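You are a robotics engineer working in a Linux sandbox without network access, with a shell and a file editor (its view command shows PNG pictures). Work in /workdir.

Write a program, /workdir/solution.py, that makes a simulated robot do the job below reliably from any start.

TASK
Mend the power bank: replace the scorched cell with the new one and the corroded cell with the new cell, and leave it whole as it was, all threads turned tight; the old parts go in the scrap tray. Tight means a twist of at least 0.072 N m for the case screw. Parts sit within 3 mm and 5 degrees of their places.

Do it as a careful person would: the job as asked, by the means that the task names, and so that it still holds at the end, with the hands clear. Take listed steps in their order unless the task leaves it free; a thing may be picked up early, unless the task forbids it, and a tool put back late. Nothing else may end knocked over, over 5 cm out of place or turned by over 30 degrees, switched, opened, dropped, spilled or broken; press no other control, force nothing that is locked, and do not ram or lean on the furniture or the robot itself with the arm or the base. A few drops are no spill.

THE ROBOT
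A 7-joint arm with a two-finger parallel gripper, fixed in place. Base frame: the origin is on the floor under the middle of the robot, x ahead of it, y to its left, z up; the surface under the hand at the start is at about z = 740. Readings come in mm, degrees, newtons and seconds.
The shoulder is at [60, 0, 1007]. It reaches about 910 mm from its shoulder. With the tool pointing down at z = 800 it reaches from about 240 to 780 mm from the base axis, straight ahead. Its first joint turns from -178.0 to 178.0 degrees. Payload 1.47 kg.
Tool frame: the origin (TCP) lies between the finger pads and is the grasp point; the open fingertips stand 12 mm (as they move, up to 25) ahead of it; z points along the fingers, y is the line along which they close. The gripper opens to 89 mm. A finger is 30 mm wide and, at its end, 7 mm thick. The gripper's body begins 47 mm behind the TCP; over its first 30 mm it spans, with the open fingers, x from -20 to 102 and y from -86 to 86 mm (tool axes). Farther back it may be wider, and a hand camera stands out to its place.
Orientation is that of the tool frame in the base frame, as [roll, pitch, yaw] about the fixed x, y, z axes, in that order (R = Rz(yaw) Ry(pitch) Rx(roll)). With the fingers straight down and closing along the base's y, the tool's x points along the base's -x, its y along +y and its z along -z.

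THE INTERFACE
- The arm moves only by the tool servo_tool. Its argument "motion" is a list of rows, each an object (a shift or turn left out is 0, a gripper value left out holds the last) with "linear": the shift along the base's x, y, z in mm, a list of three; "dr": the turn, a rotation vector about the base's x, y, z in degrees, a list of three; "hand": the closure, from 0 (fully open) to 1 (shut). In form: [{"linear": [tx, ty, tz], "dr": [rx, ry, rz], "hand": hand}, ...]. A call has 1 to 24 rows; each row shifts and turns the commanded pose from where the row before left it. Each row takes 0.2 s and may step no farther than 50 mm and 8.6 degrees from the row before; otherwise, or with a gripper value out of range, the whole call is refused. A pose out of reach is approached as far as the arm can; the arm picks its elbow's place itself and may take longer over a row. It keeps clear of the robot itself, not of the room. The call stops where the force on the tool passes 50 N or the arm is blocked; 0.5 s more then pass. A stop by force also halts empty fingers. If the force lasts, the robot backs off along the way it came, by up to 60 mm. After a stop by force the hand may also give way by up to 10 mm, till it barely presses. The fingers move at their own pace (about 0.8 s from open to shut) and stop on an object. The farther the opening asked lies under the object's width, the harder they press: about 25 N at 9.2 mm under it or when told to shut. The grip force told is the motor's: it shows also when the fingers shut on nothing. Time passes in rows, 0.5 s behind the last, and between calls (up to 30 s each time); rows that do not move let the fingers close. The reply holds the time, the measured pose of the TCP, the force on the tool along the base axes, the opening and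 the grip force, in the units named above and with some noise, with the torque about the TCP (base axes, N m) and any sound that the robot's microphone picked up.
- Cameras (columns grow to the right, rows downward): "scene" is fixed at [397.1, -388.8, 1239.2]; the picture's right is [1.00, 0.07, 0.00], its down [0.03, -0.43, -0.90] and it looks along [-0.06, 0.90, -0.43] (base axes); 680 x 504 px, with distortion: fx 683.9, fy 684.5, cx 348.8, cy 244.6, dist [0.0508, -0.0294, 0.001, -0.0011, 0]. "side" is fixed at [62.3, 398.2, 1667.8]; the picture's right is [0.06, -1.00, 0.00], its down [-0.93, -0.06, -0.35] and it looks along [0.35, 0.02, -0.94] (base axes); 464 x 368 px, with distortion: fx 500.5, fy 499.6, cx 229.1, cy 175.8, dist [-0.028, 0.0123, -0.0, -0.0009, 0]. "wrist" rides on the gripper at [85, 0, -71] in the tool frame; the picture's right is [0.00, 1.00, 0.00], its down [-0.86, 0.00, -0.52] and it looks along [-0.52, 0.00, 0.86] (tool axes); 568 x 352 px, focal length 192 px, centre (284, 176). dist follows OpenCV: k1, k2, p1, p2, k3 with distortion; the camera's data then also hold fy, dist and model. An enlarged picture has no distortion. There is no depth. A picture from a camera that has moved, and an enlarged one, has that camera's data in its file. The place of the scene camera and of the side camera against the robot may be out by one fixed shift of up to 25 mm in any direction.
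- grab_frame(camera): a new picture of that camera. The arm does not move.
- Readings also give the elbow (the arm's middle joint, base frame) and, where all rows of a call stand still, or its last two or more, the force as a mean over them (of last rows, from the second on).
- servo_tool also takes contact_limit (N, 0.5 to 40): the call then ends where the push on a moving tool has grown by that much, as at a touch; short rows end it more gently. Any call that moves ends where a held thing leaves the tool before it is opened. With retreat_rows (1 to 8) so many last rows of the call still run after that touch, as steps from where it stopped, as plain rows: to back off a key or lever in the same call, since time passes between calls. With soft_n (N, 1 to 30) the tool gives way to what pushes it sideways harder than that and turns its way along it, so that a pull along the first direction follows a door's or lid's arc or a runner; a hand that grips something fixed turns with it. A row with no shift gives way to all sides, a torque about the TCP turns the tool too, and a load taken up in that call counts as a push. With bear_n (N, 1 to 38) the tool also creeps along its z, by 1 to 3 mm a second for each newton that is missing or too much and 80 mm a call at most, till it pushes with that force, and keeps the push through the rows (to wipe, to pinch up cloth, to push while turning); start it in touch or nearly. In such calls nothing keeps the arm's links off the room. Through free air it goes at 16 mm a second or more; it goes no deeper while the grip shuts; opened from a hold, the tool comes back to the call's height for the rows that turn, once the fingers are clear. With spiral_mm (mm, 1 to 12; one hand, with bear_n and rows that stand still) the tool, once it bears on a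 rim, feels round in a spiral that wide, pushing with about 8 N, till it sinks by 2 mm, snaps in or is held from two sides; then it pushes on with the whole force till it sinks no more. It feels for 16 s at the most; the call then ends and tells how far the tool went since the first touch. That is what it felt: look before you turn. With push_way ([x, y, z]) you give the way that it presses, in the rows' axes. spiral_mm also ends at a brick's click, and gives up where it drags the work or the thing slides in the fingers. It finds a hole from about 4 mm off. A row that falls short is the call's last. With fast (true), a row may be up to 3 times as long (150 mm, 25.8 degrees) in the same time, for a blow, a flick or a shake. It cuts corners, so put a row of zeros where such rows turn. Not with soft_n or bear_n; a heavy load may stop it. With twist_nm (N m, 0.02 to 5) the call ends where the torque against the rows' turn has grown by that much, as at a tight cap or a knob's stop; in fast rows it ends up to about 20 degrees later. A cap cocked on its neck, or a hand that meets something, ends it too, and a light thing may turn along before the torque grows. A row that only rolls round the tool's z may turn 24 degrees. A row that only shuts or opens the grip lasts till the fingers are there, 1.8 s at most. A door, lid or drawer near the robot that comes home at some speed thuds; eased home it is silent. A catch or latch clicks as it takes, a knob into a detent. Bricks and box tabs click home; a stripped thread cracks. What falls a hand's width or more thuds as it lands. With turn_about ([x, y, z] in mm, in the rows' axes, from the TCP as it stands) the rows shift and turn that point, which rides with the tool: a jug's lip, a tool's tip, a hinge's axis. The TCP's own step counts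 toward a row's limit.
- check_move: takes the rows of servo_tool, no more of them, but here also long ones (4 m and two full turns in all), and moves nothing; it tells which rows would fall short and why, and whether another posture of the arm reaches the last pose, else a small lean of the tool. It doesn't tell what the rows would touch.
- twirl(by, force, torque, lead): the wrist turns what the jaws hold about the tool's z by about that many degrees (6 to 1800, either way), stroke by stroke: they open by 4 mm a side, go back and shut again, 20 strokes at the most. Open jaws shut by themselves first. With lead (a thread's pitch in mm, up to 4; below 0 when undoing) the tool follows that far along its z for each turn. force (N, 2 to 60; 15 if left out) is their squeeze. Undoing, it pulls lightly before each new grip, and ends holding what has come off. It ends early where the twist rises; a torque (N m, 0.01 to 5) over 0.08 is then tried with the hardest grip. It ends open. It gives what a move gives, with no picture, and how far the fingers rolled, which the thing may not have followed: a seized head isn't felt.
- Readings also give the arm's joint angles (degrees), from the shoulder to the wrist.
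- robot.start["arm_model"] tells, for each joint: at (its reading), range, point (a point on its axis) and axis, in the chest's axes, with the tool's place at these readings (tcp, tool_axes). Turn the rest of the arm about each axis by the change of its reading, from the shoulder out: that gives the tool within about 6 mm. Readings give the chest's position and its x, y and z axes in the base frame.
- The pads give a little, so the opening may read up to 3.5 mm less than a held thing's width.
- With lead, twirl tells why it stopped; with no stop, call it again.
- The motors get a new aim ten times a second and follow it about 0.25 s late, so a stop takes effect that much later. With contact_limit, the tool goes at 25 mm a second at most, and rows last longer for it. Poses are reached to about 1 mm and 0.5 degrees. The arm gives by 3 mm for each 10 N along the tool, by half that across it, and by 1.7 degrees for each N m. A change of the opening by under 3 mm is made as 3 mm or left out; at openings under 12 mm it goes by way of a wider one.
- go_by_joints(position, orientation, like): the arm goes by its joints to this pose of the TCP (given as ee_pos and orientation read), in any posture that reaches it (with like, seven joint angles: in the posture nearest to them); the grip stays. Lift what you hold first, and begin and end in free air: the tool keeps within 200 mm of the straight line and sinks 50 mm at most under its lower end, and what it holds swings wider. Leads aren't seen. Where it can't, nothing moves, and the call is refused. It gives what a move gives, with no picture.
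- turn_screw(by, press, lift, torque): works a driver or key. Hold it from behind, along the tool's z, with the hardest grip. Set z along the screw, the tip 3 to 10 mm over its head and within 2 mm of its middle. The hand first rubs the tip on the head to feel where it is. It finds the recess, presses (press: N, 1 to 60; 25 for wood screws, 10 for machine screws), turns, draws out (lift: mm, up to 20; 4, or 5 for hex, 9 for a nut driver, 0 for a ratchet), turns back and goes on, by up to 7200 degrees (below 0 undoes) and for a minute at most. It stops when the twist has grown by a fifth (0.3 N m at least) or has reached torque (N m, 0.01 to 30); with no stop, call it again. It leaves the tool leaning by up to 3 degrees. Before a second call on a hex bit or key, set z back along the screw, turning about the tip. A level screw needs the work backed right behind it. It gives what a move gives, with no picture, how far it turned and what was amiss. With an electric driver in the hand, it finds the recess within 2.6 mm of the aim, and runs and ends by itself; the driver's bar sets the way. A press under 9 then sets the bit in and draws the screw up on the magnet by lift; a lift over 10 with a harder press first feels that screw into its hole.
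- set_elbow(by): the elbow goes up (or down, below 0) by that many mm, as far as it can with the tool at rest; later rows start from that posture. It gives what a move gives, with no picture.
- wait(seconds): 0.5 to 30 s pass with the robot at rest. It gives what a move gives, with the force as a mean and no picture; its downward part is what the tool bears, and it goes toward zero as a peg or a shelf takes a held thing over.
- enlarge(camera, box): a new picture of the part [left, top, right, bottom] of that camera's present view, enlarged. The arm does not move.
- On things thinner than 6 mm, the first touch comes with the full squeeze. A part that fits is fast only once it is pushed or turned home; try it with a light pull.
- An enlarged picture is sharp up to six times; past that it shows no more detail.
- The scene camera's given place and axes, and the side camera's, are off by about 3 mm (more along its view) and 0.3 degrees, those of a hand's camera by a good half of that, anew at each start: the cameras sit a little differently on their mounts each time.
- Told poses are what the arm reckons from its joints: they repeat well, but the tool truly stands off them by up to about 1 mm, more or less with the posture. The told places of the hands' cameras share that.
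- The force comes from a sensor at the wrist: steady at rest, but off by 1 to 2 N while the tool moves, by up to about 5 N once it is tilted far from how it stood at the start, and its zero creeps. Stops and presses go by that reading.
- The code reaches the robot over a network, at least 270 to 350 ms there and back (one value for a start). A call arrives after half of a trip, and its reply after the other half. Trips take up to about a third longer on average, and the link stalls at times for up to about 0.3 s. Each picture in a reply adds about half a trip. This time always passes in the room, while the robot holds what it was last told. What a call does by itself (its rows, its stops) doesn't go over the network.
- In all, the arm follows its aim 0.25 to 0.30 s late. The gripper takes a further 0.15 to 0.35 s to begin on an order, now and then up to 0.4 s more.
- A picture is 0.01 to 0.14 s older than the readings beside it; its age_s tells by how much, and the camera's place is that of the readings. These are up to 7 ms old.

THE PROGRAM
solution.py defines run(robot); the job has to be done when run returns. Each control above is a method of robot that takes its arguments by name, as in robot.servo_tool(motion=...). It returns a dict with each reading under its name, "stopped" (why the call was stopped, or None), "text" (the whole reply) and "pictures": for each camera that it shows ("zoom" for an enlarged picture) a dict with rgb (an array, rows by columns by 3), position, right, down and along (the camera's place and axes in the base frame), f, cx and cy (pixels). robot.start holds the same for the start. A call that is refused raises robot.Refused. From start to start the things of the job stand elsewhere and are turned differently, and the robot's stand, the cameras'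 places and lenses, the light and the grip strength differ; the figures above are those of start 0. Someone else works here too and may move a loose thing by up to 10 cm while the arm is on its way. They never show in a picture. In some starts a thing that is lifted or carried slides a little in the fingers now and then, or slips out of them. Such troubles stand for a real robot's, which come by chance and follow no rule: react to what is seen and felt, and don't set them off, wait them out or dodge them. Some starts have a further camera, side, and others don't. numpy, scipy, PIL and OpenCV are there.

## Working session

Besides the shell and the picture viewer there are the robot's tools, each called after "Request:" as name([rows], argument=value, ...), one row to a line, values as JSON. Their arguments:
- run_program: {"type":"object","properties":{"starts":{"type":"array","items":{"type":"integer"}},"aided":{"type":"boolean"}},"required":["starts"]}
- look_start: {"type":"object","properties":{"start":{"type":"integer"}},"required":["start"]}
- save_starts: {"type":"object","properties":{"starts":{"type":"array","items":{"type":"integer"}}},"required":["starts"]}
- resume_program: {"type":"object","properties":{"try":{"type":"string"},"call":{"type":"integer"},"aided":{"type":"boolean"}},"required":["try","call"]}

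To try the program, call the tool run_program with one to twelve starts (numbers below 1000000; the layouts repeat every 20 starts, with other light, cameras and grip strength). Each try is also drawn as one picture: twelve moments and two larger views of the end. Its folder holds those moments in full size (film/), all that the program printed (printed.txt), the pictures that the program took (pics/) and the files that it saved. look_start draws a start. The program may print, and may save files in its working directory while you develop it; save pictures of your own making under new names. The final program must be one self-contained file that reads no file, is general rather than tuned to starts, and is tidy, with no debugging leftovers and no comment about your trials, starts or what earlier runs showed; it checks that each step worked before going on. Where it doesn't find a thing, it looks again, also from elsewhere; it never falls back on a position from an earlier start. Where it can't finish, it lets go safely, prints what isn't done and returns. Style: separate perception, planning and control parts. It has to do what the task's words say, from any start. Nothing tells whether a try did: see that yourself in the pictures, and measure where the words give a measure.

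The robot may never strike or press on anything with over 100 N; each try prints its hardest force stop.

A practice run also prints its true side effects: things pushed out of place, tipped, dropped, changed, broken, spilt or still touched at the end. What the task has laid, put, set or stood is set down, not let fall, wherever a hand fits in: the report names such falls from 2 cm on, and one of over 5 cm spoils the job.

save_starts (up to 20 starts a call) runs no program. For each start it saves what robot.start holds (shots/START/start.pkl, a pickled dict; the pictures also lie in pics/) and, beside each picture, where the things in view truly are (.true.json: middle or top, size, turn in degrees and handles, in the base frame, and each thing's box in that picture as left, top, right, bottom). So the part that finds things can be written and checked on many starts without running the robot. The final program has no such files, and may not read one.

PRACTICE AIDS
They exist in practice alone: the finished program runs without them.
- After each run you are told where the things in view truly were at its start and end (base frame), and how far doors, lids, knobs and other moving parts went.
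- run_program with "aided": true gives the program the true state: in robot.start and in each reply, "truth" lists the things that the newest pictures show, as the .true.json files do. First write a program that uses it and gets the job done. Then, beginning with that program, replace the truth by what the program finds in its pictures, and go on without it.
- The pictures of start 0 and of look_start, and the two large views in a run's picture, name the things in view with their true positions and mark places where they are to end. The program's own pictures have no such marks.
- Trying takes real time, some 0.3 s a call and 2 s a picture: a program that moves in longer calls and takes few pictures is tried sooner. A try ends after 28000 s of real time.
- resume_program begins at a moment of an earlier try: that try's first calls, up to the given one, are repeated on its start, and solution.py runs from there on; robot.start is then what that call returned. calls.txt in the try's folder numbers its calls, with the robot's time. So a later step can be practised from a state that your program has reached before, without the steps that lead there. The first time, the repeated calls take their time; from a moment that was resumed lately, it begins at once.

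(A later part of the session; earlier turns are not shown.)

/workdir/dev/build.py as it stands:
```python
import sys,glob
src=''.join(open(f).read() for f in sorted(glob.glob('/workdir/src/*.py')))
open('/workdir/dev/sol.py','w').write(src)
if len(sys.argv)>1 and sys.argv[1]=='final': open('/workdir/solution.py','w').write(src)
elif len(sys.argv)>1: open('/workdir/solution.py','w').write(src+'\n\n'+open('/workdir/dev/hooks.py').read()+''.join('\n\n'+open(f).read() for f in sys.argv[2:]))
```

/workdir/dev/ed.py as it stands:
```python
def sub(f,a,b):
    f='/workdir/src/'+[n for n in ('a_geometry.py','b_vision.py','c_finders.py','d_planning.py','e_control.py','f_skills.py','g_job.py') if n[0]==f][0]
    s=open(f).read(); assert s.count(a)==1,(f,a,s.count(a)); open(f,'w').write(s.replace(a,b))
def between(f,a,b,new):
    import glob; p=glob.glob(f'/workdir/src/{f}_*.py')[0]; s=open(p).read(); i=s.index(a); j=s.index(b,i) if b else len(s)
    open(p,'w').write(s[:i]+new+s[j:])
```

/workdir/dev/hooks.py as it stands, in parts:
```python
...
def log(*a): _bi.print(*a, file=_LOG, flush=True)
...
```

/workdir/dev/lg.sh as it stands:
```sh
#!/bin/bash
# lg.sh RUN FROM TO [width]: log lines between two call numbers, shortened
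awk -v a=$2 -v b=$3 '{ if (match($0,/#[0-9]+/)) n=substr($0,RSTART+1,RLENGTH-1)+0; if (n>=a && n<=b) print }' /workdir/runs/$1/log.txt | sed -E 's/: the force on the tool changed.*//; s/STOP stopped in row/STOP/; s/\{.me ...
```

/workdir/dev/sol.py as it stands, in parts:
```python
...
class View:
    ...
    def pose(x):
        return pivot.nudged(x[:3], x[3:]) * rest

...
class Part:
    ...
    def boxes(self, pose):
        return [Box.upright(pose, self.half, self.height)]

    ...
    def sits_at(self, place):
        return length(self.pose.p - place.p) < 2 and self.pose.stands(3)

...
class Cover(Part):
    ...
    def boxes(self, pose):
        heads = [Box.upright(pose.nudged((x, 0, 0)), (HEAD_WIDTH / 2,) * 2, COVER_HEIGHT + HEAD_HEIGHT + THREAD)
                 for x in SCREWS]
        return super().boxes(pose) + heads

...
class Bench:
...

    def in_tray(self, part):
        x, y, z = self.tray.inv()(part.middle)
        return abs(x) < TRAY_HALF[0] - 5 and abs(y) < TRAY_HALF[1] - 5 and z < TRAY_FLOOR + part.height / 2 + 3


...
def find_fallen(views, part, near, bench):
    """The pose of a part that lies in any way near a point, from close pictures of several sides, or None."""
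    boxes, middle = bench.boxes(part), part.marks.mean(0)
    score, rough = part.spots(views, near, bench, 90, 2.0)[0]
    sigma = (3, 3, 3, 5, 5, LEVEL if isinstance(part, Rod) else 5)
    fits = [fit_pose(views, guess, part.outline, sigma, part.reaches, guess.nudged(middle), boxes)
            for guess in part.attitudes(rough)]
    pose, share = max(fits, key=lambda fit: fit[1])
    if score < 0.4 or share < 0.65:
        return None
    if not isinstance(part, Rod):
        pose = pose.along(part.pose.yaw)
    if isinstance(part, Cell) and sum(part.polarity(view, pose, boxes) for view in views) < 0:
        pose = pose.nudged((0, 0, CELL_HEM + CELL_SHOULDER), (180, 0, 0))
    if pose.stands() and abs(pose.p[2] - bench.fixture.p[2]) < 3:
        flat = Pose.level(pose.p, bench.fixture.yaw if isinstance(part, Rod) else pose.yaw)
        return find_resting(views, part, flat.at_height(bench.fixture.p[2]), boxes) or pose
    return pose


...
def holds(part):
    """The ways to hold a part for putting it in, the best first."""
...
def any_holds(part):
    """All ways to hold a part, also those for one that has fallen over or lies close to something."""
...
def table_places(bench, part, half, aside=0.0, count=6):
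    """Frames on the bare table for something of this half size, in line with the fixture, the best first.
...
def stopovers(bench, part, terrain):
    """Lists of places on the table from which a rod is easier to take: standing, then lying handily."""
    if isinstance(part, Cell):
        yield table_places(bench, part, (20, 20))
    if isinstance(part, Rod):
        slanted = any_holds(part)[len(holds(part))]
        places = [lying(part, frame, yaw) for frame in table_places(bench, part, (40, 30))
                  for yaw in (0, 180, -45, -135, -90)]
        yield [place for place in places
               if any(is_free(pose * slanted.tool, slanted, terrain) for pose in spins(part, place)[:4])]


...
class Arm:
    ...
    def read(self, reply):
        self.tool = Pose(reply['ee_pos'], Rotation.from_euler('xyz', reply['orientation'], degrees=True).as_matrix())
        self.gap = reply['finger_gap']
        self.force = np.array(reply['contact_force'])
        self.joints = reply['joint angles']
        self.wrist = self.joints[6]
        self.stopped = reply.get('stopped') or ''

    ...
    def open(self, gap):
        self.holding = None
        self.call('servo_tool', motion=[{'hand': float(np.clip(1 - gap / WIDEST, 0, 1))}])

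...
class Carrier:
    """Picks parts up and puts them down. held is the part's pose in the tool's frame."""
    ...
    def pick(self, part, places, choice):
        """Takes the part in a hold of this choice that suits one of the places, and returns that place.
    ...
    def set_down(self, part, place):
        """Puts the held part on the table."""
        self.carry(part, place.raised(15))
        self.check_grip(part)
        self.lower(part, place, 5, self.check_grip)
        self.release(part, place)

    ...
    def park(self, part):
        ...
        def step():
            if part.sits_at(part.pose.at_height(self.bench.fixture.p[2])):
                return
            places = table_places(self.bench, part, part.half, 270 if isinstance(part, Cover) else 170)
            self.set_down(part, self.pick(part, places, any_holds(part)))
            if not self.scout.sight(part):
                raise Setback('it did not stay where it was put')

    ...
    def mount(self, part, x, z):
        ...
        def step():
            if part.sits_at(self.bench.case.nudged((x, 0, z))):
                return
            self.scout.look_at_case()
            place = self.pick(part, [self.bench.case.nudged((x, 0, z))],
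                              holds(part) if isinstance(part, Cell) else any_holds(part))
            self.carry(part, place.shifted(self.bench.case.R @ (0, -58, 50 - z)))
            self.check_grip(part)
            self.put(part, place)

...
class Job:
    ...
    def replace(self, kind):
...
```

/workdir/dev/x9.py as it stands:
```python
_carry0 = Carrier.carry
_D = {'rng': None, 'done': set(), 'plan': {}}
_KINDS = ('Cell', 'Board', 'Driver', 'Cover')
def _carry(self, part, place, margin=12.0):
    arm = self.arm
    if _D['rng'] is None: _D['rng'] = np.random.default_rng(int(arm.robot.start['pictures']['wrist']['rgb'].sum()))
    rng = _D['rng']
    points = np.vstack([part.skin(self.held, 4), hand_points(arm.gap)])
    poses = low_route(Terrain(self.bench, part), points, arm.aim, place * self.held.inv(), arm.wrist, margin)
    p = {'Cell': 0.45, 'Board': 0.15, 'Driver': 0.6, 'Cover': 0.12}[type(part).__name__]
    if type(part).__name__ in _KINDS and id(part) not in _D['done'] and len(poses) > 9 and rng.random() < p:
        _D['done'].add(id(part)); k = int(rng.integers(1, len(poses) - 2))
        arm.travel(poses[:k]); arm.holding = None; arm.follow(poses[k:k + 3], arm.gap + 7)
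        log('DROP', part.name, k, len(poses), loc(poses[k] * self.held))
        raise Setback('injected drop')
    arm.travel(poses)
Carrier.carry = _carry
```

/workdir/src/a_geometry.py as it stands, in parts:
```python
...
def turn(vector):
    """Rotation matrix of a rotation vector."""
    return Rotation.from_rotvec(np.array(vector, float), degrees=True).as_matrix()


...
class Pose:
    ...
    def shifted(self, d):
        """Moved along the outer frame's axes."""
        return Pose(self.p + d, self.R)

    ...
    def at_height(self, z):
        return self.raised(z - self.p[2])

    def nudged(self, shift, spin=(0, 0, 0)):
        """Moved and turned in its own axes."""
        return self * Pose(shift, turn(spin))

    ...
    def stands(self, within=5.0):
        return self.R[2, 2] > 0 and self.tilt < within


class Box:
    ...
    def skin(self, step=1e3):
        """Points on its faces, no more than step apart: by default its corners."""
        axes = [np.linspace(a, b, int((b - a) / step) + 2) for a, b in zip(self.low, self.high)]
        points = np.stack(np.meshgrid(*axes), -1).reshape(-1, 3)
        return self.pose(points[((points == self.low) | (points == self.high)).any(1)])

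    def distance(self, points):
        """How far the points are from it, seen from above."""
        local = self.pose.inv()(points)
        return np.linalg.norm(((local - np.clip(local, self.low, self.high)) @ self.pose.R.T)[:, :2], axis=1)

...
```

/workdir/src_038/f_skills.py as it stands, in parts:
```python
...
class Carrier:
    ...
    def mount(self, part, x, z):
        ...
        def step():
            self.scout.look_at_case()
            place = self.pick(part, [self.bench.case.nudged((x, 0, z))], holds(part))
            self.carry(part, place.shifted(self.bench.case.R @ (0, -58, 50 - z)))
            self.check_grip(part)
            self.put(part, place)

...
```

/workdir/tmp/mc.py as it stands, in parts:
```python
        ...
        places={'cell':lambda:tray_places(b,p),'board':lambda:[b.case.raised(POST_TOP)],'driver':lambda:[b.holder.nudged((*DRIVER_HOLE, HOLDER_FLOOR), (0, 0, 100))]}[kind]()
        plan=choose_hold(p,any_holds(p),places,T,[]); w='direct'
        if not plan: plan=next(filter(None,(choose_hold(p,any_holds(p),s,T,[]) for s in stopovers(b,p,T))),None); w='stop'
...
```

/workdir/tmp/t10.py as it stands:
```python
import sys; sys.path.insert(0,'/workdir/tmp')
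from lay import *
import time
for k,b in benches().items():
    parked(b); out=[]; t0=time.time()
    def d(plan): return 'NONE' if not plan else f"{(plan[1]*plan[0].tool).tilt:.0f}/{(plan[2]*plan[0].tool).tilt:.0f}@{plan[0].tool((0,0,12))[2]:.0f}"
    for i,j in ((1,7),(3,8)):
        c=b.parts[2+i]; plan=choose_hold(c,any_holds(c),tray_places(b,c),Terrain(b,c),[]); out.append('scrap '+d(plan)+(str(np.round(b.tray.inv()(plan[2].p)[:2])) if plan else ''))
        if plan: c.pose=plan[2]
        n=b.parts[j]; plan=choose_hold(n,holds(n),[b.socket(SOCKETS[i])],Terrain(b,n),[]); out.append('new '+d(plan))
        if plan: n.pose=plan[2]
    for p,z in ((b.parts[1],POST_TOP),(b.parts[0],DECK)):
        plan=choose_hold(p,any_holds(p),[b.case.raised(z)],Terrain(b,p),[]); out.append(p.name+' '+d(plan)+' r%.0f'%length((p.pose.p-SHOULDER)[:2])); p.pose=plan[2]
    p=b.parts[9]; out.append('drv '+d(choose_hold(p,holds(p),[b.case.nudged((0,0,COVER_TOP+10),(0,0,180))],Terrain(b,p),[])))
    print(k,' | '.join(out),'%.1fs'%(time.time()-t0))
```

```bash
cd /workdir && (timeout 560 python3 tmp/mc.py board 6; timeout 300 python3 tmp/t10.py) > tmp/o1.txt 2>&1 & (cd /workdir; timeout 560 python3 tmp/mc.py driver 5 > tmp/o2.txt 2>&1); wait; cat /workdir/tmp/o1.txt /workdir/tmp/o2.txt
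```

```text
board 114 {'direct room12 w14': 83, 'none': 31} 0.0s each
0 scrap 0/0@48[-22.   0.] | new 0/0@48 | scrap 0/0@48[22.  0.] | new 0/0@48 | board 0/0@16 r388 | cover 0/0@43 r480 | drv 0/0@70 0.6s
1 scrap 0/0@48[-22.   0.] | new 0/0@48 | scrap 0/0@48[22.  0.] | new 0/0@48 | board 0/0@16 r539 | cover 0/0@43 r494 | drv 4/4@70 0.6s
2 scrap 0/0@48[-22.   0.] | new 0/0@48 | scrap 0/0@48[22.  0.] | new 0/0@48 | board 0/0@16 r366 | cover 0/0@43 r435 | drv 0/0@70 0.7s
3 scrap 0/0@48[-22.  -0.] | new 0/0@48 | scrap 0/0@48[22. -0.] | new 0/0@48 | board 0/0@16 r497 | cover 0/0@43 r403 | drv 0/0@70 0.7s
4 scrap 0/0@48[-22.   0.] | new 0/0@48 | scrap 0/0@48[22.  0.] | new 0/0@48 | board 0/0@16 r419 | cover 0/0@43 r542 | drv 0/0@70 0.6s
5 scrap 0/0@48[-22.  -0.] | new 0/0@48 | scrap 0/0@48[22.  0.] | new 0/0@48 | board 0/0@16 r425 | cover 0/0@43 r375 | drv 0/0@70 0.7s
6 scrap 0/0@48[-22.  -0.] | new 0/0@48 | scrap 0/0@48[22.  0.] | new 0/0@48 | board 0/0@16 r422 | cover 0/0@43 r534 | drv 0/0@70 0.7s
7 scrap 0/0@48[-22.   0.] | new 0/0@48 | scrap 0/0@48[22.  0.] | new 0/0@48 | board 0/0@16 r425 | cover 0/0@43 r367 | drv 0/0@70 0.7s
8 scrap 0/0@48[-22.   0.] | new 0/0@48 | scrap 0/0@48[22. -0.] | new 0/0@48 | board 0/0@16 r495 | cover 0/0@43 r516 | drv 0/0@70 0.7s
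9 scrap 0/0@48[-22.   0.] | new 0/0@48 | scrap 0/0@48[22. -0.] | new 0/0@48 | board 0/0@16 r340 | cover 0/0@43 r430 | drv 0/0@70 0.7s
10 scrap 0/0@48[ 38. -24.] | new 0/0@48 | scrap 4/4@48[  0. -24.] | new 0/0@48 | board 0/0@16 r434 | cover 0/0@43 r537 | drv 0/0@70 0.8s
11 scrap 0/0@48[-22.   0.] | new 0/0@48 | scrap 0/0@48[22.  0.] | new 0/0@48 | board 0/0@16 r366 | cover 0/0@43 r411 | drv 0/0@70 0.7s
12 scrap 0/0@48[-22.   0.] | new 0/0@48 | scrap 0/0@48[22.  0.] | new 0/0@48 | board 0/0@16 r373 | cover 0/0@43 r329 | drv 0/0@70 0.7s
13 scrap 0/0@48[-22.   0.] | new 0/0@48 | scrap 0/0@48[22. -0.] | new 0/0@48 | board 0/0@16 r327 | cover 0/0@43 r461 | drv 0/0@70 0.7s
14 scrap 0/0@48[-22.   0.] | new 0/0@48 | scrap 0/0@48[22.  0.] | new 0/0@48 | board 0/0@16 r351 | cover 0/0@43 r501 | drv 0/0@70 0.7s
15 scrap 0/0@48[-22.  -0.] | new 0/0@48 | scrap 0/0@48[22. -0.] | new 0/0@48 | board 0/0@16 r299 | cover 0/0@43 r430 | drv 0/0@70 0.7s
16 scrap 0/0@48[-22.   0.] | new 0/0@48 | scrap 0/0@48[22.  0.] | new 0/0@48 | board 0/0@16 r461 | cover 0/0@43 r539 | drv 0/0@70 0.6s
17 scrap 0/0@48[-22.   0.] | new 0/0@48 | scrap 0/0@48[22.  0.] | new 0/0@48 | board 0/0@16 r412 | cover 0/0@43 r433 | drv 0/0@70 0.7s
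18 scrap 0/0@48[-22.   0.] | new 0/0@48 | scrap 0/0@48[22.  0.] | new 0/0@48 | board 0/0@16 r407 | cover 0/0@43 r478 | drv 0/0@70 0.7s
driver 95 {'direct room8 w33': 11, 'direct room20 w33': 72, 'stop room9 w6': 6, 'stop room8 w33': 2, 'stop room20 w33': 2, 'none': 2} 0.1s each
```

```bash
cd /workdir && cat > tmp/e5.py <<'EOF'
import sys; sys.path.insert(0,'/workdir/dev')
from ed import *
sub('d',"""    \"\"\"Lists of places on the table from which a rod is easier to take: standing, then lying handily.\"\"\"
    if isinstance(part, Cell):
        yield table_places(bench, part, (20, 20))
""","""    \"\"\"Lists of places on the table from which a part is easier to take: standing, then lying handily.\"\"\"
    if not isinstance(part, Driver):
        yield table_places(bench, part, np.maximum(part.half, 20))
""")
sub('f',"""            place = self.pick(part, [self.bench.case.nudged((x, 0, z))],
                              holds(part) if isinstance(part, Cell) else any_holds(part))
""","""            place = self.pick(part, [self.bench.case.nudged((x, 0, z))], holds(part))
""")
sub('f',"""            if part.sits_at(part.pose.at_height(self.bench.fixture.p[2])):
                return
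            places = table_places(self.bench, part, part.half, 270 if isinstance(part, Cover) else 170)
            self.set_down(part, self.pick(part, places, any_holds(part)))
""","""            if self.bench.on_table(part.pose):
                return
            places = table_places(self.bench, part, part.half, 270 if isinstance(part, Cover) else 170)
            self.set_down(part, self.pick(part, places, holds(part)))
""")
sub('c',"""    def in_tray(self, part):""","""    def on_table(self, pose):
        return pose.stands() and abs(pose.p[2] - self.fixture.p[2]) < 3

    def in_tray(self, part):""")
sub('c',"if pose.stands() and abs(pose.p[2] - bench.fixture.p[2]) < 3:","if bench.on_table(pose):")
EOF
python3 tmp/e5.py; python3 dev/build.py; sed -i "s/plan=choose_hold(p,any_holds(p),places,T,\[\]); w='direct'/plan=choose_hold(p,holds(p) if kind=='board' else any_holds(p),places,T,[]); w='direct'/" tmp/mc.py; timeout 560 python3 tmp/mc.py board 8 &  timeout 560 python3 tmp/mc.py cell 8; wait
```

```text
board 152 {'direct room12 w14': 105, 'stop room8 w14': 46, 'none': 1} 0.0s each
cell 152 {'direct room8 w65': 9, 'direct room12 w16': 96, 'direct room12 w65': 34, 'direct room6 w16': 7, 'none': 5, 'direct room6 w65': 1} 0.4s each
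```

```bash
cd /workdir && python3 - <<'EOF'
s=open('/workdir/dev/x9.py').read()
s=s.replace("{'Cell': 0.45, 'Board': 0.15, 'Driver': 0.6, 'Cover': 0.12}","{'Cell': 0.15, 'Board': 0.3, 'Driver': 0.4, 'Cover': 0.0}")
s+='''
_mount0 = Carrier.mount
def _mount(self, part, x, z):
    rng = _D['rng']
    if not isinstance(part, Cell) and rng.random() < 0.5:
        d = turn([0, 0, rng.uniform(0, 360)]) @ (rng.uniform(15, 100), 0, 0)
        for _ in range(50):
            if min(b.distance(part.skin(part.pose.shifted(d), 10)).min() for b in self.bench.boxes(part)) > 25: break
            d = turn([0, 0, rng.uniform(0, 360)]) @ (rng.uniform(15, 100), 0, 0)
        part.pose = part.rested = part.pose.shifted(d).nudged((0, 0, 0), (0, 0, rng.uniform(-10, 10))); log('DROP fake move', part.name, d)
    _mount0(self, part, x, z)
Carrier.mount = _mount
'''
open('/workdir/dev/x9.py','w').write(s)
EOF
python3 dev/build.py dev dev/x9.py
```

```text
(no output)
```

Request:
run_program(starts=[92,93,94,95,96,97,98,99,100,101,102,103])

```text
start 92: the program ran to its end; ended at 2414 s after 996 calls; force stops 0; side effects: pb driver on the floor; picture: runs/043_start92/film.png
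truly, at the start (base frame, mm): lower case middle [425.0, -110.0, 789.0], turned -90.0 degrees; circuit board middle [425.0, -110.0, 824.0], turned -90.0 degrees; top cover middle [425.0, -110.0, 808.0], turned -90.0 degrees; cell middle [397.0, -330.0, 776.0], turned -90.0 degrees; cell middle [397.0, -390.0, 776.0], turned -90.0 degrees; case screw middle [425.0, -51.0, 833.0], turned -90.0 degrees; case screw middle [425.0, -170.0, 833.0], turned -90.0 degrees; scrap tray top [500.0, 202.0, 742.0], turned -118.0 degrees; scrap tray middle [500.0, 202.0, 755.0], turned -118.0 degrees
truly, at the end (base frame, mm): lower case middle [425.0, -110.0, 789.0], turned -90.0 degrees; circuit board middle [425.0, -110.0, 824.0], turned -90.0 degrees; top cover middle [426.0, -110.0, 808.0], turned -90.0 degrees; cell middle [426.0, -89.0, 782.0], turned 77.0 degrees; cell middle [426.0, -131.0, 782.0], turned 124.0 degrees; case screw middle [425.0, -50.0, 833.0], turned 142.0 degrees; case screw middle [425.0, -169.0, 833.0], turned 156.0 degrees; scorched cell middle [510.0, 218.0, 774.0], turned -78.0 degrees; corroded cell middle [489.0, 179.0, 774.0], turned -91.0 degrees; scrap tray top [500.0, 202.0, 742.0], turned -118.0 degrees; leaflet middle [732.0, -102.0, 873.0], turned -86.0 degrees
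#147 The board: injected drop.
#183 The scorched cell: it slipped out of the fingers.
#278 The new cell: injected drop.
#340 The new cell: the fingers shut to 0 mm, not to 16.
#444 The new cell: it slipped out of the fingers.
#505 The cover: it is not where it was.
#653 The screwdriver: injected drop.
#707 The screwdriver: it slipped out of the fingers.
#786 The screwdriver: it slipped out of the fingers.
#859 The screwdriver: it does not go into its place.
#899 The screwdriver: the arm does not reach there.
#939 The screwdriver: the arm does not reach there.
#994 Stopped: the screwdriver is not to be found. Not done: tightening the screws, the last check.

start 93: the program ran to its end; ended at 1174 s after 503 calls; force stops 0; side effects: pb driver on the floor; picture: runs/043_start93/film.png
truly, at the start (base frame, mm): lower case middle [414.0, 258.0, 789.0], turned -45.0 degrees; circuit board middle [414.0, 258.0, 824.0], turned -45.0 degrees; top cover middle [414.0, 258.0, 808.0], turned -45.0 degrees; cell middle [549.0, 83.0, 776.0], turned -45.0 degrees; cell middle [592.0, 40.0, 776.0], turned -45.0 degrees; case screw middle [372.0, 300.0, 833.0], turned -45.0 degrees; case screw middle [456.0, 216.0, 833.0], turned -45.0 degrees; scrap tray top [167.0, 468.0, 742.0], turned -71.0 degrees; stubby screwdriver middle [613.0, 108.0, 792.0], turned -3.0 degrees
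truly, at the end (base frame, mm): lower case middle [414.0, 258.0, 789.0], turned -45.0 degrees; circuit board middle [413.0, 258.0, 824.0], turned -45.0 degrees; top cover middle [414.0, 258.0, 808.0], turned -45.0 degrees; cell middle [399.0, 273.0, 782.0], turned -136.0 degrees; cell middle [428.0, 243.0, 782.0], turned -135.0 degrees; case screw middle [372.0, 300.0, 833.0], turned -169.0 degrees; case screw middle [456.0, 216.0, 833.0], turned -160.0 degrees; scorched cell middle [194.0, 450.0, 774.0], turned -45.0 degrees; corroded cell middle [157.0, 493.0, 774.0], turned -45.0 degrees; scrap tray top [167.0, 468.0, 742.0], turned -71.0 degrees; leaflet middle [564.0, 481.0, 873.0], turned -32.0 degrees
#175 The scorched cell: injected drop.
#288 The cover: it is not where it was.
#432 The screwdriver: injected drop.
#501 Stopped: the screwdriver is not to be found. Not done: tightening the screws, the last check.

start 94: the program ran to its end; ended at 2213 s after 890 calls; force stops 0; side effects: none; picture: runs/043_start94/film.png
truly, at the start (base frame, mm): lower case middle [425.0, -160.0, 789.0], turned -90.0 degrees; circuit board middle [425.0, -160.0, 824.0], turned -90.0 degrees; top cover middle [425.0, -160.0, 808.0], turned -90.0 degrees; cell middle [397.0, -380.0, 776.0], turned -90.0 degrees; cell middle [397.0, -440.0, 776.0], turned -90.0 degrees; case screw middle [425.0, -101.0, 833.0], turned -90.0 degrees; case screw middle [425.0, -220.0, 833.0], turned -90.0 degrees; scrap tray top [352.0, 66.0, 742.0], turned -107.0 degrees; stubby screwdriver middle [460.0, -407.0, 792.0], turned -48.0 degrees
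truly, at the end (base frame, mm): lower case middle [425.0, -160.0, 789.0], turned -90.0 degrees; circuit board middle [425.0, -161.0, 824.0], turned -90.0 degrees; top cover middle [426.0, -161.0, 808.0], turned -90.0 degrees; cell middle [426.0, -139.0, 782.0], turned -47.0 degrees; cell middle [425.0, -182.0, 782.0], turned 173.0 degrees; case screw middle [425.0, -101.0, 833.0], turned 135.0 degrees; case screw middle [425.0, -220.0, 833.0], turned 118.0 degrees; scorched cell middle [378.0, -123.0, 748.0], turned -179.0 degrees; corroded cell middle [356.0, 77.0, 774.0], turned -99.0 degrees; scrap tray top [352.0, 66.0, 742.0], turned -107.0 degrees; stubby screwdriver middle [452.0, -412.0, 792.0], turned -170.0 degrees; scrap tray middle [352.0, 66.0, 755.0], turned -107.0 degrees; leaflet middle [637.0, -282.0, 873.0], turned -86.0 degrees
#145 The board: injected drop.
#180 The scorched cell: injected drop.
#238 The scorched cell: there is no way to grip it.
#269 The scorched cell: there is no way to grip it.
#300 The scorched cell: there is no way to grip it.
#331 The scorched cell: there is no way to grip it.
#362 The scorched cell: there is no way to grip it.
#393 The scorched cell: there is no way to grip it.
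#424 The scorched cell: there is no way to grip it.
#426 Not done: putting the scorched cell in the tray, as the scorched cell could not be handled.
#440 The new cell: injected drop.
#565 The board: it is not where it was.
#646 The cover: it is not where it was.
#818 The screwdriver: injected drop.

start 95: the program ran to its end; ended at 1377 s after 576 calls; force stops 0; side effects: none; picture: runs/043_start95/film.png
truly, at the start (base frame, mm): lower case middle [425.0, -10.0, 789.0], turned -90.0 degrees; circuit board middle [425.0, -10.0, 824.0], turned -90.0 degrees; top cover middle [425.0, -10.0, 808.0], turned -90.0 degrees; cell middle [397.0, -230.0, 776.0], turned -90.0 degrees; cell middle [397.0, -290.0, 776.0], turned -90.0 degrees; case screw middle [425.0, 49.0, 833.0], turned -90.0 degrees; case screw middle [425.0, -70.0, 833.0], turned -90.0 degrees; scrap tray top [530.0, 194.0, 742.0], turned -99.0 degrees; stubby screwdriver middle [460.0, -257.0, 792.0], turned -48.0 degrees
truly, at the end (base frame, mm): lower case middle [425.0, -10.0, 789.0], turned -90.0 degrees; circuit board middle [425.0, -9.0, 824.0], turned -90.0 degrees; top cover middle [426.0, -10.0, 808.0], turned -90.0 degrees; cell middle [425.0, 11.0, 782.0], turned -180.0 degrees; cell middle [426.0, -31.0, 782.0], turned -180.0 degrees; case screw middle [425.0, 50.0, 833.0], turned 128.0 degrees; case screw middle [425.0, -69.0, 833.0], turned 126.0 degrees; scorched cell middle [535.0, 226.0, 774.0], turned -90.0 degrees; corroded cell middle [526.0, 172.0, 774.0], turned -90.0 degrees; scrap tray top [530.0, 194.0, 742.0], turned -99.0 degrees; stubby screwdriver middle [456.0, -264.0, 792.0], turned -134.0 degrees; scrap tray middle [530.0, 194.0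, 755.0], turned -99.0 degrees; leaflet middle [727.0, 40.0, 873.0], turned -89.0 degrees
#148 The board: injected drop.
#319 The cover: it is not where it was.
#477 The screwdriver: injected drop.

start 96: the program ran to its end; ended at 1401 s after 595 calls; force stops 0; side effects: none; picture: runs/043_start96/film.png
truly, at the start (base frame, mm): lower case middle [484.0, 258.0, 789.0], turned -45.0 degrees; circuit board middle [484.0, 258.0, 824.0], turned -45.0 degrees; top cover middle [484.0, 258.0, 808.0], turned -45.0 degrees; cell middle [620.0, 83.0, 776.0], turned -45.0 degrees; cell middle [663.0, 40.0, 776.0], turned -45.0 degrees; case screw middle [442.0, 300.0, 833.0], turned -45.0 degrees; case screw middle [526.0, 216.0, 833.0], turned -45.0 degrees; scrap tray top [302.0, 343.0, 742.0], turned -51.0 degrees; stubby screwdriver middle [684.0, 107.0, 792.0], turned -3.0 degrees
truly, at the end (base frame, mm): lower case middle [485.0, 258.0, 789.0], turned -45.0 degrees; circuit board middle [485.0, 258.0, 824.0], turned -45.0 degrees; top cover middle [486.0, 258.0, 808.0], turned -45.0 degrees; cell middle [470.0, 273.0, 782.0], turned -135.0 degrees; cell middle [500.0, 243.0, 782.0], turned -135.0 degrees; case screw middle [443.0, 300.0, 833.0], turned 167.0 degrees; case screw middle [527.0, 216.0, 833.0], turned 163.0 degrees; scorched cell middle [300.0, 346.0, 774.0], turned -45.0 degrees; corroded cell middle [316.0, 325.0, 774.0], turned -45.0 degrees; scrap tray top [302.0, 343.0, 742.0], turned -51.0 degrees; scrap tray middle [302.0, 343.0, 755.0], turned -51.0 degrees; stubby screwdriver middle [683.0, 107.0, 792.0], turned 48.0 degrees; leaflet middle [683.0, 391.0, 873.0], turned -55.0 degrees
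#148 The board: injected drop.
#264 The board: it is not where it was.
#344 The cover: it is not where it was.
#517 The screwdriver: injected drop.

start 97: the program ran to its end; ended at 1373 s after 610 calls; force stops 0; side effects: none; picture: runs/043_start97/film.png
truly, at the start (base frame, mm): lower case middle [378.0, 364.0, 789.0], turned -45.0 degrees; circuit board middle [378.0, 364.0, 824.0], turned -45.0 degrees; top cover middle [378.0, 364.0, 808.0], turned -45.0 degrees; cell middle [514.0, 189.0, 776.0], turned -45.0 degrees; cell middle [557.0, 146.0, 776.0], turned -45.0 degrees; case screw middle [336.0, 406.0, 833.0], turned -45.0 degrees; case screw middle [420.0, 322.0, 833.0], turned -45.0 degrees; scrap tray top [204.0, 578.0, 742.0], turned -77.0 degrees; stubby screwdriver middle [578.0, 214.0, 792.0], turned -3.0 degrees; leaflet middle [514.0, 591.0, 873.0], turned -37.0 degrees
truly, at the end (base frame, mm): lower case middle [379.0, 364.0, 789.0], turned -45.0 degrees; circuit board middle [379.0, 364.0, 824.0], turned -45.0 degrees; top cover middle [379.0, 364.0, 808.0], turned -45.0 degrees; cell middle [364.0, 379.0, 782.0], turned 45.0 degrees; cell middle [394.0, 349.0, 782.0], turned -126.0 degrees; case screw middle [337.0, 406.0, 833.0], turned -162.0 degrees; case screw middle [421.0, 322.0, 833.0], turned -165.0 degrees; scorched cell middle [199.0, 597.0, 774.0], turned -45.0 degrees; corroded cell middle [208.0, 554.0, 750.0], turned 103.0 degrees; scrap tray top [204.0, 578.0, 742.0], turned -77.0 degrees; stubby screwdriver middle [331.0, 324.0, 773.0], turned 46.0 degrees; leaflet middle [514.0, 591.0, 873.0], turned -37.0 degrees
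#147 The board: injected drop.
#220 The corroded cell: injected drop.
#270 The new cell: injected drop.
#316 The board: it is not where it was.
#393 The cover: it is not where it was.
#541 The screwdriver: injected drop.
#608 Stopped: the screwdriver is not to be found. Not done: tightening the screws, the last check.

start 98: the program ran to its end; ended at 1845 s after 762 calls; force stops 0; side effects: none; picture: runs/043_start98/film.png
truly, at the start (base frame, mm): lower case middle [414.0, 329.0, 789.0], turned -45.0 degrees; circuit board middle [414.0, 329.0, 824.0], turned -45.0 degrees; top cover middle [414.0, 329.0, 808.0], turned -45.0 degrees; cell middle [549.0, 153.0, 776.0], turned -45.0 degrees; cell middle [592.0, 111.0, 776.0], turned -45.0 degrees; case screw middle [372.0, 371.0, 833.0], turned -45.0 degrees; case screw middle [456.0, 287.0, 833.0], turned -45.0 degrees; scrap tray top [303.0, 520.0, 742.0], turned -51.0 degrees; leaflet middle [579.0, 503.0, 873.0], turned -47.0 degrees; stubby screwdriver middle [613.0, 178.0, 792.0], turned -3.0 degrees; scrap tray middle [303.0, 520.0, 755.0], turned -51.0 degrees
truly, at the end (base frame, mm): lower case middle [414.0, 328.0, 789.0], turned -45.0 degrees; circuit board middle [413.0, 328.0, 824.0], turned -45.0 degrees; top cover middle [414.0, 328.0, 808.0], turned -45.0 degrees; cell middle [399.0, 343.0, 782.0], turned 46.0 degrees; cell middle [429.0, 313.0, 782.0], turned 170.0 degrees; case screw middle [372.0, 370.0, 833.0], turned -158.0 degrees; case screw middle [456.0, 286.0, 833.0], turned -167.0 degrees; scorched cell middle [284.0, 544.0, 774.0], turned -45.0 degrees; corroded cell middle [316.0, 503.0, 774.0], turned -45.0 degrees; scrap tray top [303.0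, 520.0, 742.0], turned -51.0 degrees; stubby screwdriver middle [385.0, 305.0, 788.0], turned 167.0 degrees; leaflet middle [579.0, 503.0, 873.0], turned -47.0 degrees; scrap tray middle [303.0, 520.0, 755.0], turned -51.0 degrees
#152 The board: injected drop.
#212 The new cell: it slipped out of the fingers.
#283 The new cell: injected drop.
#353 The new cell: it slipped out of the fingers.
#606 The screwdriver: injected drop.
#679 The screwdriver: the hand met something on its way.
#760 Stopped: the screwdriver is not to be found. Not done: tightening the screws, the last check.

start 99: the program ran to its end; ended at 1158 s after 482 calls; force stops 0; side effects: none; picture: runs/043_start99/film.png
truly, at the start (base frame, mm): lower case middle [414.0, 258.0, 789.0], turned -45.0 degrees; circuit board middle [414.0, 258.0, 824.0], turned -45.0 degrees; top cover middle [414.0, 258.0, 808.0], turned -45.0 degrees; cell middle [549.0, 83.0, 776.0], turned -45.0 degrees; cell middle [592.0, 40.0, 776.0], turned -45.0 degrees; case screw middle [372.0, 300.0, 833.0], turned -45.0 degrees; case screw middle [456.0, 216.0, 833.0], turned -45.0 degrees; scrap tray top [249.0, 417.0, 742.0], turned -65.0 degrees; stubby screwdriver middle [613.0, 108.0, 792.0], turned -3.0 degrees
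truly, at the end (base frame, mm): lower case middle [414.0, 258.0, 789.0], turned -45.0 degrees; circuit board middle [414.0, 258.0, 824.0], turned -45.0 degrees; top cover middle [415.0, 258.0, 808.0], turned -45.0 degrees; cell middle [399.0, 273.0, 782.0], turned -135.0 degrees; cell middle [428.0, 243.0, 782.0], turned -135.0 degrees; case screw middle [372.0, 300.0, 833.0], turned 165.0 degrees; case screw middle [456.0, 216.0, 833.0], turned 168.0 degrees; scorched cell middle [238.0, 436.0, 774.0], turned -45.0 degrees; corroded cell middle [257.0, 397.0, 774.0], turned -45.0 degrees; scrap tray top [249.0, 417.0, 742.0], turned -65.0 degrees; stubby screwdriver middle [613.0, 108.0, 791.0], turned -35.0 degrees; scrap tray middle [249.0, 417.0, 755.0], turned -65.0 degrees; leaflet middle [649.0, 459.0, 873.0], turned -64.0 degrees
#256 The board: injected drop.
#297 The cover: it is not where it was.

start 100: the program ran to its end; ended at 1251 s after 559 calls; force stops 0; side effects: pb driver on the floor; picture: runs/043_start100/film.png
truly, at the start (base frame, mm): lower case middle [378.0, 364.0, 789.0], turned -45.0 degrees; circuit board middle [378.0, 364.0, 824.0], turned -45.0 degrees; top cover middle [378.0, 364.0, 808.0], turned -45.0 degrees; cell middle [514.0, 189.0, 776.0], turned -45.0 degrees; cell middle [556.0, 146.0, 776.0], turned -45.0 degrees; case screw middle [336.0, 406.0, 833.0], turned -45.0 degrees; case screw middle [420.0, 322.0, 833.0], turned -45.0 degrees; scrap tray top [215.0, 542.0, 742.0], turned -50.0 degrees; stubby screwdriver middle [578.0, 214.0, 792.0], turned -3.0 degrees; leaflet middle [504.0, 635.0, 873.0], turned -46.0 degrees; scrap tray middle [215.0, 542.0, 755.0], turned -50.0 degrees
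truly, at the end (base frame, mm): lower case middle [378.0, 364.0, 789.0], turned -45.0 degrees; circuit board middle [378.0, 364.0, 824.0], turned -45.0 degrees; top cover middle [379.0, 364.0, 808.0], turned -45.0 degrees; cell middle [364.0, 378.0, 782.0], turned -143.0 degrees; cell middle [393.0, 349.0, 782.0], turned -135.0 degrees; case screw middle [337.0, 406.0, 833.0], turned 170.0 degrees; case screw middle [420.0, 322.0, 833.0], turned -163.0 degrees; scorched cell middle [201.0, 557.0, 774.0], turned -45.0 degrees; corroded cell middle [230.0, 524.0, 774.0], turned -45.0 degrees; scrap tray top [215.0, 542.0, 742.0], turned -50.0 degrees; leaflet middle [504.0, 635.0, 873.0], turned -46.0 degrees
#145 The board: injected drop.
#218 The new cell: injected drop.
#490 The screwdriver: injected drop.
#557 Stopped: the screwdriver is not to be found. Not done: tightening the screws, the last check.

start 101: the program ran to its end; ended at 1476 s after 625 calls; force stops 0; side effects: none; picture: runs/043_start101/film.png
truly, at the start (base frame, mm): lower case middle [555.0, 329.0, 789.0], turned -45.0 degrees; circuit board middle [555.0, 329.0, 824.0], turned -45.0 degrees; top cover middle [555.0, 329.0, 808.0], turned -45.0 degrees; cell middle [691.0, 153.0, 776.0], turned -45.0 degrees; cell middle [733.0, 111.0, 776.0], turned -45.0 degrees; case screw middle [513.0, 371.0, 833.0], turned -45.0 degrees; case screw middle [597.0, 287.0, 833.0], turned -45.0 degrees; scrap tray top [438.0, 504.0, 742.0], turned -78.0 degrees
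truly, at the end (base frame, mm): lower case middle [556.0, 329.0, 789.0], turned -45.0 degrees; circuit board middle [556.0, 329.0, 824.0], turned -45.0 degrees; top cover middle [556.0, 328.0, 808.0], turned -45.0 degrees; cell middle [541.0, 343.0, 782.0], turned -135.0 degrees; cell middle [571.0, 313.0, 782.0], turned -57.0 degrees; case screw middle [514.0, 371.0, 833.0], turned 172.0 degrees; case screw middle [598.0, 286.0, 833.0], turned 165.0 degrees; scorched cell middle [433.0, 525.0, 774.0], turned -45.0 degrees; corroded cell middle [443.0, 481.0, 774.0], turned -45.0 degrees; scrap tray top [438.0, 504.0, 742.0], turned -78.0 degrees; stubby screwdriver middle [761.0, 388.0, 754.0], turned -49.0 degrees; leaflet middle [797.0, 519.0, 873.0], turned -52.0 degrees
#145 The board: injected drop.
#242 The new cell: injected drop.
#268 The new cell: the hand met something on its way.
#295 The new cell: the fingers shut to 2 mm, not to 65.
#377 The board: it is not where it was.
#556 The screwdriver: injected drop.
#623 Stopped: the screwdriver is not to be found. Not done: tightening the screws, the last check.

start 102: the program ran to its end; ended at 1269 s after 543 calls; force stops 0; side effects: none; picture: runs/043_start102/film.png
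truly, at the start (base frame, mm): lower case middle [378.0, 293.0, 789.0], turned -45.0 degrees; circuit board middle [378.0, 293.0, 824.0], turned -45.0 degrees; top cover middle [378.0, 293.0, 808.0], turned -45.0 degrees; cell middle [514.0, 118.0, 776.0], turned -45.0 degrees; cell middle [556.0, 76.0, 776.0], turned -45.0 degrees; case screw middle [336.0, 336.0, 833.0], turned -45.0 degrees; case screw middle [420.0, 251.0, 833.0], turned -45.0 degrees; scrap tray top [246.0, 516.0, 742.0], turned -57.0 degrees; scrap tray middle [246.0, 516.0, 755.0], turned -57.0 degrees
truly, at the end (base frame, mm): lower case middle [378.0, 294.0, 789.0], turned -45.0 degrees; circuit board middle [379.0, 294.0, 824.0], turned -45.0 degrees; top cover middle [378.0, 295.0, 808.0], turned -45.0 degrees; cell middle [363.0, 309.0, 782.0], turned -135.0 degrees; cell middle [393.0, 280.0, 782.0], turned -136.0 degrees; case screw middle [336.0, 336.0, 833.0], turned 170.0 degrees; case screw middle [420.0, 252.0, 833.0], turned 152.0 degrees; scorched cell middle [236.0, 531.0, 774.0], turned -45.0 degrees; corroded cell middle [261.0, 494.0, 774.0], turned -45.0 degrees; scrap tray top [246.0, 516.0, 742.0], turned -57.0 degrees; stubby screwdriver middle [573.0, 140.0, 792.0], turned 58.0 degrees; scrap tray middle [246.0, 516.0, 755.0], turned -57.0 degrees; leaflet middle [605.0, 507.0, 873.0], turned -25.0 degrees
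#254 The board: it is not where it was.
#284 The board: injected drop.
#466 The screwdriver: injected drop.

start 103: the program ran to its end; ended at 1295 s after 539 calls; force stops 0; side effects: pb driver on the floor; picture: runs/043_start103/film.png
truly, at the start (base frame, mm): lower case middle [520.0, 223.0, 789.0], turned -45.0 degrees; circuit board middle [520.0, 223.0, 824.0], turned -45.0 degrees; top cover middle [520.0, 223.0, 808.0], turned -45.0 degrees; cell middle [655.0, 47.0, 776.0], turned -45.0 degrees; cell middle [698.0, 5.0, 776.0], turned -45.0 degrees; case screw middle [478.0, 265.0, 833.0], turned -45.0 degrees; case screw middle [562.0, 181.0, 833.0], turned -45.0 degrees; scrap tray top [361.0, 444.0, 742.0], turned -57.0 degrees; stubby screwdriver middle [719.0, 72.0, 792.0], turned -3.0 degrees
truly, at the end (base frame, mm): lower case middle [520.0, 223.0, 789.0], turned -45.0 degrees; circuit board middle [520.0, 223.0, 824.0], turned -45.0 degrees; top cover middle [521.0, 222.0, 808.0], turned -45.0 degrees; cell middle [505.0, 238.0, 782.0], turned -135.0 degrees; cell middle [535.0, 208.0, 782.0], turned -126.0 degrees; case screw middle [478.0, 265.0, 833.0], turned 167.0 degrees; case screw middle [563.0, 181.0, 833.0], turned 170.0 degrees; scorched cell middle [346.0, 466.0, 774.0], turned -45.0 degrees; corroded cell middle [371.0, 428.0, 774.0], turned -45.0 degrees; scrap tray top [361.0, 444.0, 742.0], turned -57.0 degrees; leaflet middle [735.0, 413.0, 873.0], turned -35.0 degrees
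#236 The new cell: injected drop.
#301 The cover: it is not where it was.
#468 The screwdriver: injected drop.
#537 Stopped: the screwdriver is not to be found. Not done: tightening the screws, the last check.
```

```bash
cd /workdir && f(){ dev/lg.sh "$@" | grep -v "circle<\|pic v\|spots\|fit find"; }; f 043_start92 177 184 190; echo; f 043_start92 334 341 190; echo; f 043_start92 437 445 190; echo; f 043_start92 700 708 190; echo; f 043_start92 778 787 190; echo;  f 043_start98 206 213 190; echo; f 043_start98 346 354 190
```

```text
 > find_resting [-20.89 -0.7 10.] y0.1 t[-0. 0.]
#178 408s take<pick<scrap [-21.94 -0.81 114.8] y179.9 t[0. 0.1] F [-0.6 0.3 0.3] Tz 0.01 g 28.0 0.0 
#179 411s reach<take<pick [-20.64 -0.41 73.3] y179.9 t[0. 0.1] F [-0. 0.2 0.3] Tz 0.0 g 28.0 0.1 
#180 412s reach<take<pick [-21.14 -1.21 69.9] y179.9 t[0. 0.1] F [-1. 0.5 0.] Tz 0.0 g 28.0 0.1 
#181 414s open<shut<grasp [-21.04 -0.91 70.] y179.9 t[0. 0.1] F [-0.9 0.3 -0.1] Tz 0.0 g 16.0 27.2 
#182 416s rise<take<pick [-21.24 -0.81 76.7] y179.9 t[0. 0.1] F [-0.4 -0. -0.3] Tz 0.01 g 16.0 26.6 
#183 420s scrap<replace [-158.64 -11.33 102.1] y-179.7 t[-0.1 0.1] F [-0.4 0.4 0.2] Tz 0.01 g 0.0 21.5 STOP 18: the held thing left the tool; the commanded pose is now the measured one 
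!!! The scorched cell: it slipped out of the fingers.
#184 422s open<let_go<scrap [-158.84 -11.23 102.4] y-179.7 t[0. -0.] F [-0.1 0.6 -0.2] Tz 0.01 g 28.0 0.0 

 > fallen ('[-141.01 -102.15 8.81] y0.4 t[89.4 -0.2]', [323.0, -2.0, 748.0], [1.0, -0.0, 0.01]) [0.94, 0.94, 0.72, 0.67]
 > choose_hold None
 > choose_hold [('hold', array([22.6, 0. , 55.2]), 45), '[-141.01 -102.15 8.81] y-179.6 t[89.4 -0.2]', '[-107.89 -111.47 0.81] y-0.0 t[0. 0.]']
#336 816s go<take<pick [-61.93 -102.52 61.5] y179.7 t[44.5 -0.3] F [-0.1 -0.8 -0.1] Tz -0.07 g 28.0 0.1 
#337 817s take<pick<mount [-62.03 -102.52 61.6] y179.7 t[44.5 -0.3] F [-0.2 -1. -0.3] Tz -0.08 g 28.0 0.2 
#338 820s reach<take<pick [-83.93 -102.62 33.9] y179.8 t[44.5 -0.2] F [-0.6 -1.4 -0.1] Tz -0.13 g 28.0 0.0 
#339 821s reach<take<pick [-85.93 -102.52 31.8] y179.8 t[44.5 -0.2] F [-0.3 -0.7 -0.1] Tz -0.06 g 28.0 0.2 
#340 823s open<shut<grasp [-85.93 -102.52 31.8] y179.8 t[44.5 -0.2] F [-0.2 -0.7 0.1] Tz -0.05 g 0.0 21.9 
!!! The new cell: the fingers shut to 0 mm, not to 16.
#341 825s open<let_go<mount [-85.93 -102.52 31.8] y179.8 t[44.5 -0.2] F [-0.2 -0.5 0.1] Tz -0.04 g 28.0 0.1 

 > find_resting [279.65 -27.99 3.99] y90.1 t[-0. -0.]
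#438 1060s take<pick<mount [279.56 -27.38 108.2] y-89.8 t[-0.2 0.2] F [-0.2 -1.1 0.] Tz 0.02 g 28.0 0.0 
#439 1063s reach<take<pick [279.86 -27.88 66.6] y-89.8 t[-0.1 0.2] F [-0.3 -0.6 0.] Tz 0.02 g 27.5 0.0 
#440 1064s reach<take<pick [280.16 -27.88 63.7] y-89.8 t[-0.1 0.2] F [-0.2 -0.8 0.3] Tz 0.03 g 28.0 0.2 
#441 1066s open<shut<grasp [280.16 -27.88 63.8] y-89.8 t[-0.2 0.2] F [-0.3 -0.7 0.3] Tz 0.02 g 16.0 27.1 
#442 1068s rise<take<pick [280.06 -27.98 71.3] y-89.8 t[-0.2 0.1] F [-0.8 -0.7 -0.4] Tz 0.01 g 16.0 26.6 
#443 1074s mount<replace [170.56 -41.29 102.1] y23.9 t[0. 0.2] F [-0.4 -0.6 -0.6] Tz 0.01 g 16.0 27.1 
#444 1078s mount<replace [71.76 -52.9 101.7] y126.9 t[0.1 0.1] F [-0.6 -0.7 -0.1] Tz 0.01 g 0.0 22.2 STOP 18: the held thing left the tool; the commanded pose is now the measured one 
!!! The new cell: it slipped out of the fingers.
#445 1079s open<let_go<mount [72.06 -53. 101.7] y126.9 t[0.1 0.1] F [-0.7 -0.8 -0.1] Tz 0.02 g 28.0 0.1 

 > find_cap [253.26 27.54 90.99] y73.1 t[0. 0.]
 > choose_hold [('hold', array([0., 0., 82.]), 0), '[249.07 27.6 4.] y73.1 t[2.8 -0.]', '[-0.27 0.87 106.] y179.9 t[0. 0.]']
#701 1671s go<take<pick [254.65 27.62 140.6] y73.0 t[2.9 -0.3] F [-0.3 -0.5 0.2] Tz 0.02 g 52.5 0.0 
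#702 1673s take<pick<with_driver [254.75 27.62 140.8] y73.1 t[2.9 -0.2] F [-0.3 -0.5 0.1] Tz 0.03 g 52.5 0.0 
#703 1676s reach<take<pick [253.35 27.72 89.1] y73.1 t[2.9 -0.3] F [-0.2 -0.6 -0.1] Tz 0.02 g 52.5 0.1 
#704 1677s reach<take<pick [253.25 28.02 86.] y73.1 t[2.5 -0.] F [-0.3 -0.9 -0.2] Tz 0.01 g 52.5 0.0 
#705 1680s open<shut<grasp [253.15 27.82 86.3] y73.1 t[2.5 -0.] F [-0.5 -0.6 0.] Tz 0.02 g 33.6 27.0 
#706 1681s rise<take<pick [253.05 27.52 93.3] y73.1 t[2.5 -0.] F [-0.6 -0.6 -1.2] Tz 0.01 g 33.6 0.2 
#707 1686s measure_tip<with_driver<do_up [129.06 -37.49 140.5] y125.3 t[0.5 1.] F [-0.4 -0.9 -0.4] Tz 0.04 g 0.0 21.3 STOP 21: the held thing left the tool; the commanded pose is now the mea
!!! The screwdriver: it slipped out of the fingers.
#708 1688s open<let_go<with_driver [129.06 -37.29 140.6] y125.2 t[0.7 1.] F [-0.3 -0.8 -0.5] Tz 0.02 g 52.5 0.0 

 > find_cap [250.07 25.45 90.99] y86.1 t[0. 0.]
 > choose_hold [('hold', array([0., 0., 82.]), 0), '[249.63 27.96 3.99] y86.1 t[0.3 -1.7]', '[-0.22 0.68 106.] y179.9 t[0. 0.]']
#779 1845s go<take<pick [250.45 24.52 140.] y86.0 t[0.4 -1.6] F [-0.1 -0.5 -0.9] Tz 0.02 g 52.8 0.0 
#780 1846s take<pick<with_driver [250.45 24.42 140.] y86.1 t[0.4 -1.6] F [-0.1 -0.2 -0.9] Tz 0.02 g 52.8 0.1 
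#781 1849s reach<take<pick [249.95 25.32 89.1] y86.1 t[0.4 -1.6] F [-0.3 -0.3 -0.7] Tz 0.01 g 52.8 0.1 
#782 1851s reach<take<pick [250.05 25.42 86.1] y86.1 t[0.4 -1.6] F [-0.4 -0.3 -0.6] Tz 0.03 g 52.8 0.0 
#783 1852s open<shut<grasp [250.15 25.52 86.4] y86.1 t[0.4 -1.6] F [-0.2 -0.1 -0.5] Tz 0.02 g 33.9 27.2 
#784 1854s rise<take<pick [250.05 25.32 92.9] y86.1 t[0.4 -1.7] F [-0.1 -0.1 -1.4] Tz 0.01 g 33.9 26.7 
#785 1860s measure_tip<with_driver<do_up [35.66 -60.7 140.6] y166.1 t[0.4 -0.1] F [0.2 -0.6 -1.3] Tz 0.02 g 33.9 26.6 
#786 1862s measure_tip<with_driver<do_up [-0.04 -51.11 157.6] y179.8 t[0.1 -0.1] F [0.2 -0.5 -0.7] Tz 0.01 g 0.0 21.3 STOP 5: the held thing left the tool; the commanded pose is now the meas
!!! The screwdriver: it slipped out of the fingers.
#787 1864s open<let_go<with_driver [-0.04 -51.11 157.7] y179.8 t[0.1 -0.2] F [0.3 -0.4 -0.8] Tz 0.03 g 52.8 0.1 

 > find_resting [219.99 -28.09 4.] y90.0 t[0. -0.]
#207 464s take<pick<mount [219.92 -27.72 108.3] y-89.8 t[0.1 -0.2] F [0.1 -0.6 0.] Tz 0.0 g 28.0 0.1 
#208 468s reach<take<pick [219.92 -28.15 66.5] y-90.3 t[-0.2 0.1] F [0.3 -0.6 0.2] Tz 0.0 g 28.0 0.0 
#209 469s reach<take<pick [220.06 -28.15 64.6] y-90.3 t[-0.2 0.1] F [0.1 -0.3 0.2] Tz 0.0 g 28.0 0.1 
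#210 471s open<shut<grasp [219.99 -28.22 64.4] y-90.3 t[-0.2 0.1] F [0.1 -0.4 0.4] Tz 0.0 g 16.0 21.8 
#211 473s rise<take<pick [219.92 -28.57 71.1] y-90.3 t[-0.2 0.1] F [-0.1 -0.4 -0.5] Tz -0.01 g 16.0 21.6 
#212 478s mount<replace [142.76 -38.16 102.] y-2.8 t[0. 0.1] F [0.1 -0.2 0.] Tz 0.0 g 0.0 18.6 STOP 20: the held thing left the tool; the commanded pose is now the measured one 
!!! The new cell: it slipped out of the fingers.
#213 479s open<let_go<mount [142.69 -38.09 102.1] y-2.9 t[0.1 0.1] F [0.3 -0.3 0.] Tz 0.0 g 28.0 0.0 

#346 818s go<take<pick [209.99 -106.13 149.7] y-59.1 t[-2.5 37.5] F [1. -0.6 -0.6] Tz -0.11 g 21.6 0.0 
#347 821s go<take<pick [262.3 -118.08 63.6] y-94.4 t[23.9 37.8] F [0.6 -0.6 -0.4] Tz -0.1 g 21.6 0.1 
#348 822s take<pick<mount [262.16 -118.08 63.7] y-94.4 t[23.8 37.7] F [0.6 -0.7 -0.5] Tz -0.11 g 21.6 0.0 
#349 825s reach<take<pick [249.83 -137.3 36.3] y-94.5 t[23.8 37.7] F [0.6 -0.5 -0.5] Tz -0.11 g 21.6 0.0 
#350 827s reach<take<pick [248.41 -139.56 34.3] y-94.4 t[23.9 37.8] F [0.8 -0.7 -0.5] Tz -0.13 g 21.6 0.0 
#351 828s open<shut<grasp [248.55 -139.7 34.3] y-94.9 t[24.1 37.5] F [1. -0.7 -0.3] Tz -0.13 g 16.0 22.4 
#352 830s rise<take<pick [248.34 -140.05 41.4] y-94.9 t[24.1 37.5] F [0.7 -0.4 -0.9] Tz -0.11 g 16.0 21.6 
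#353 834s set_down<pick<mount [212.78 -130.46 64.] y-61.7 t[6.7 13.3] F [0.3 -0.8 -0.4] Tz -0.04 g 0.0 16.2 STOP 12: the held thing left the tool; the commanded pose is now the measured one 
!!! The new cell: it slipped out of the fingers.
#354 835s open<let_go<mount [212.85 -130.39 64.] y-61.8 t[6.7 13.3] F [0.4 -0.7 -0.5] Tz -0.04 g 22.0 0.0 
```

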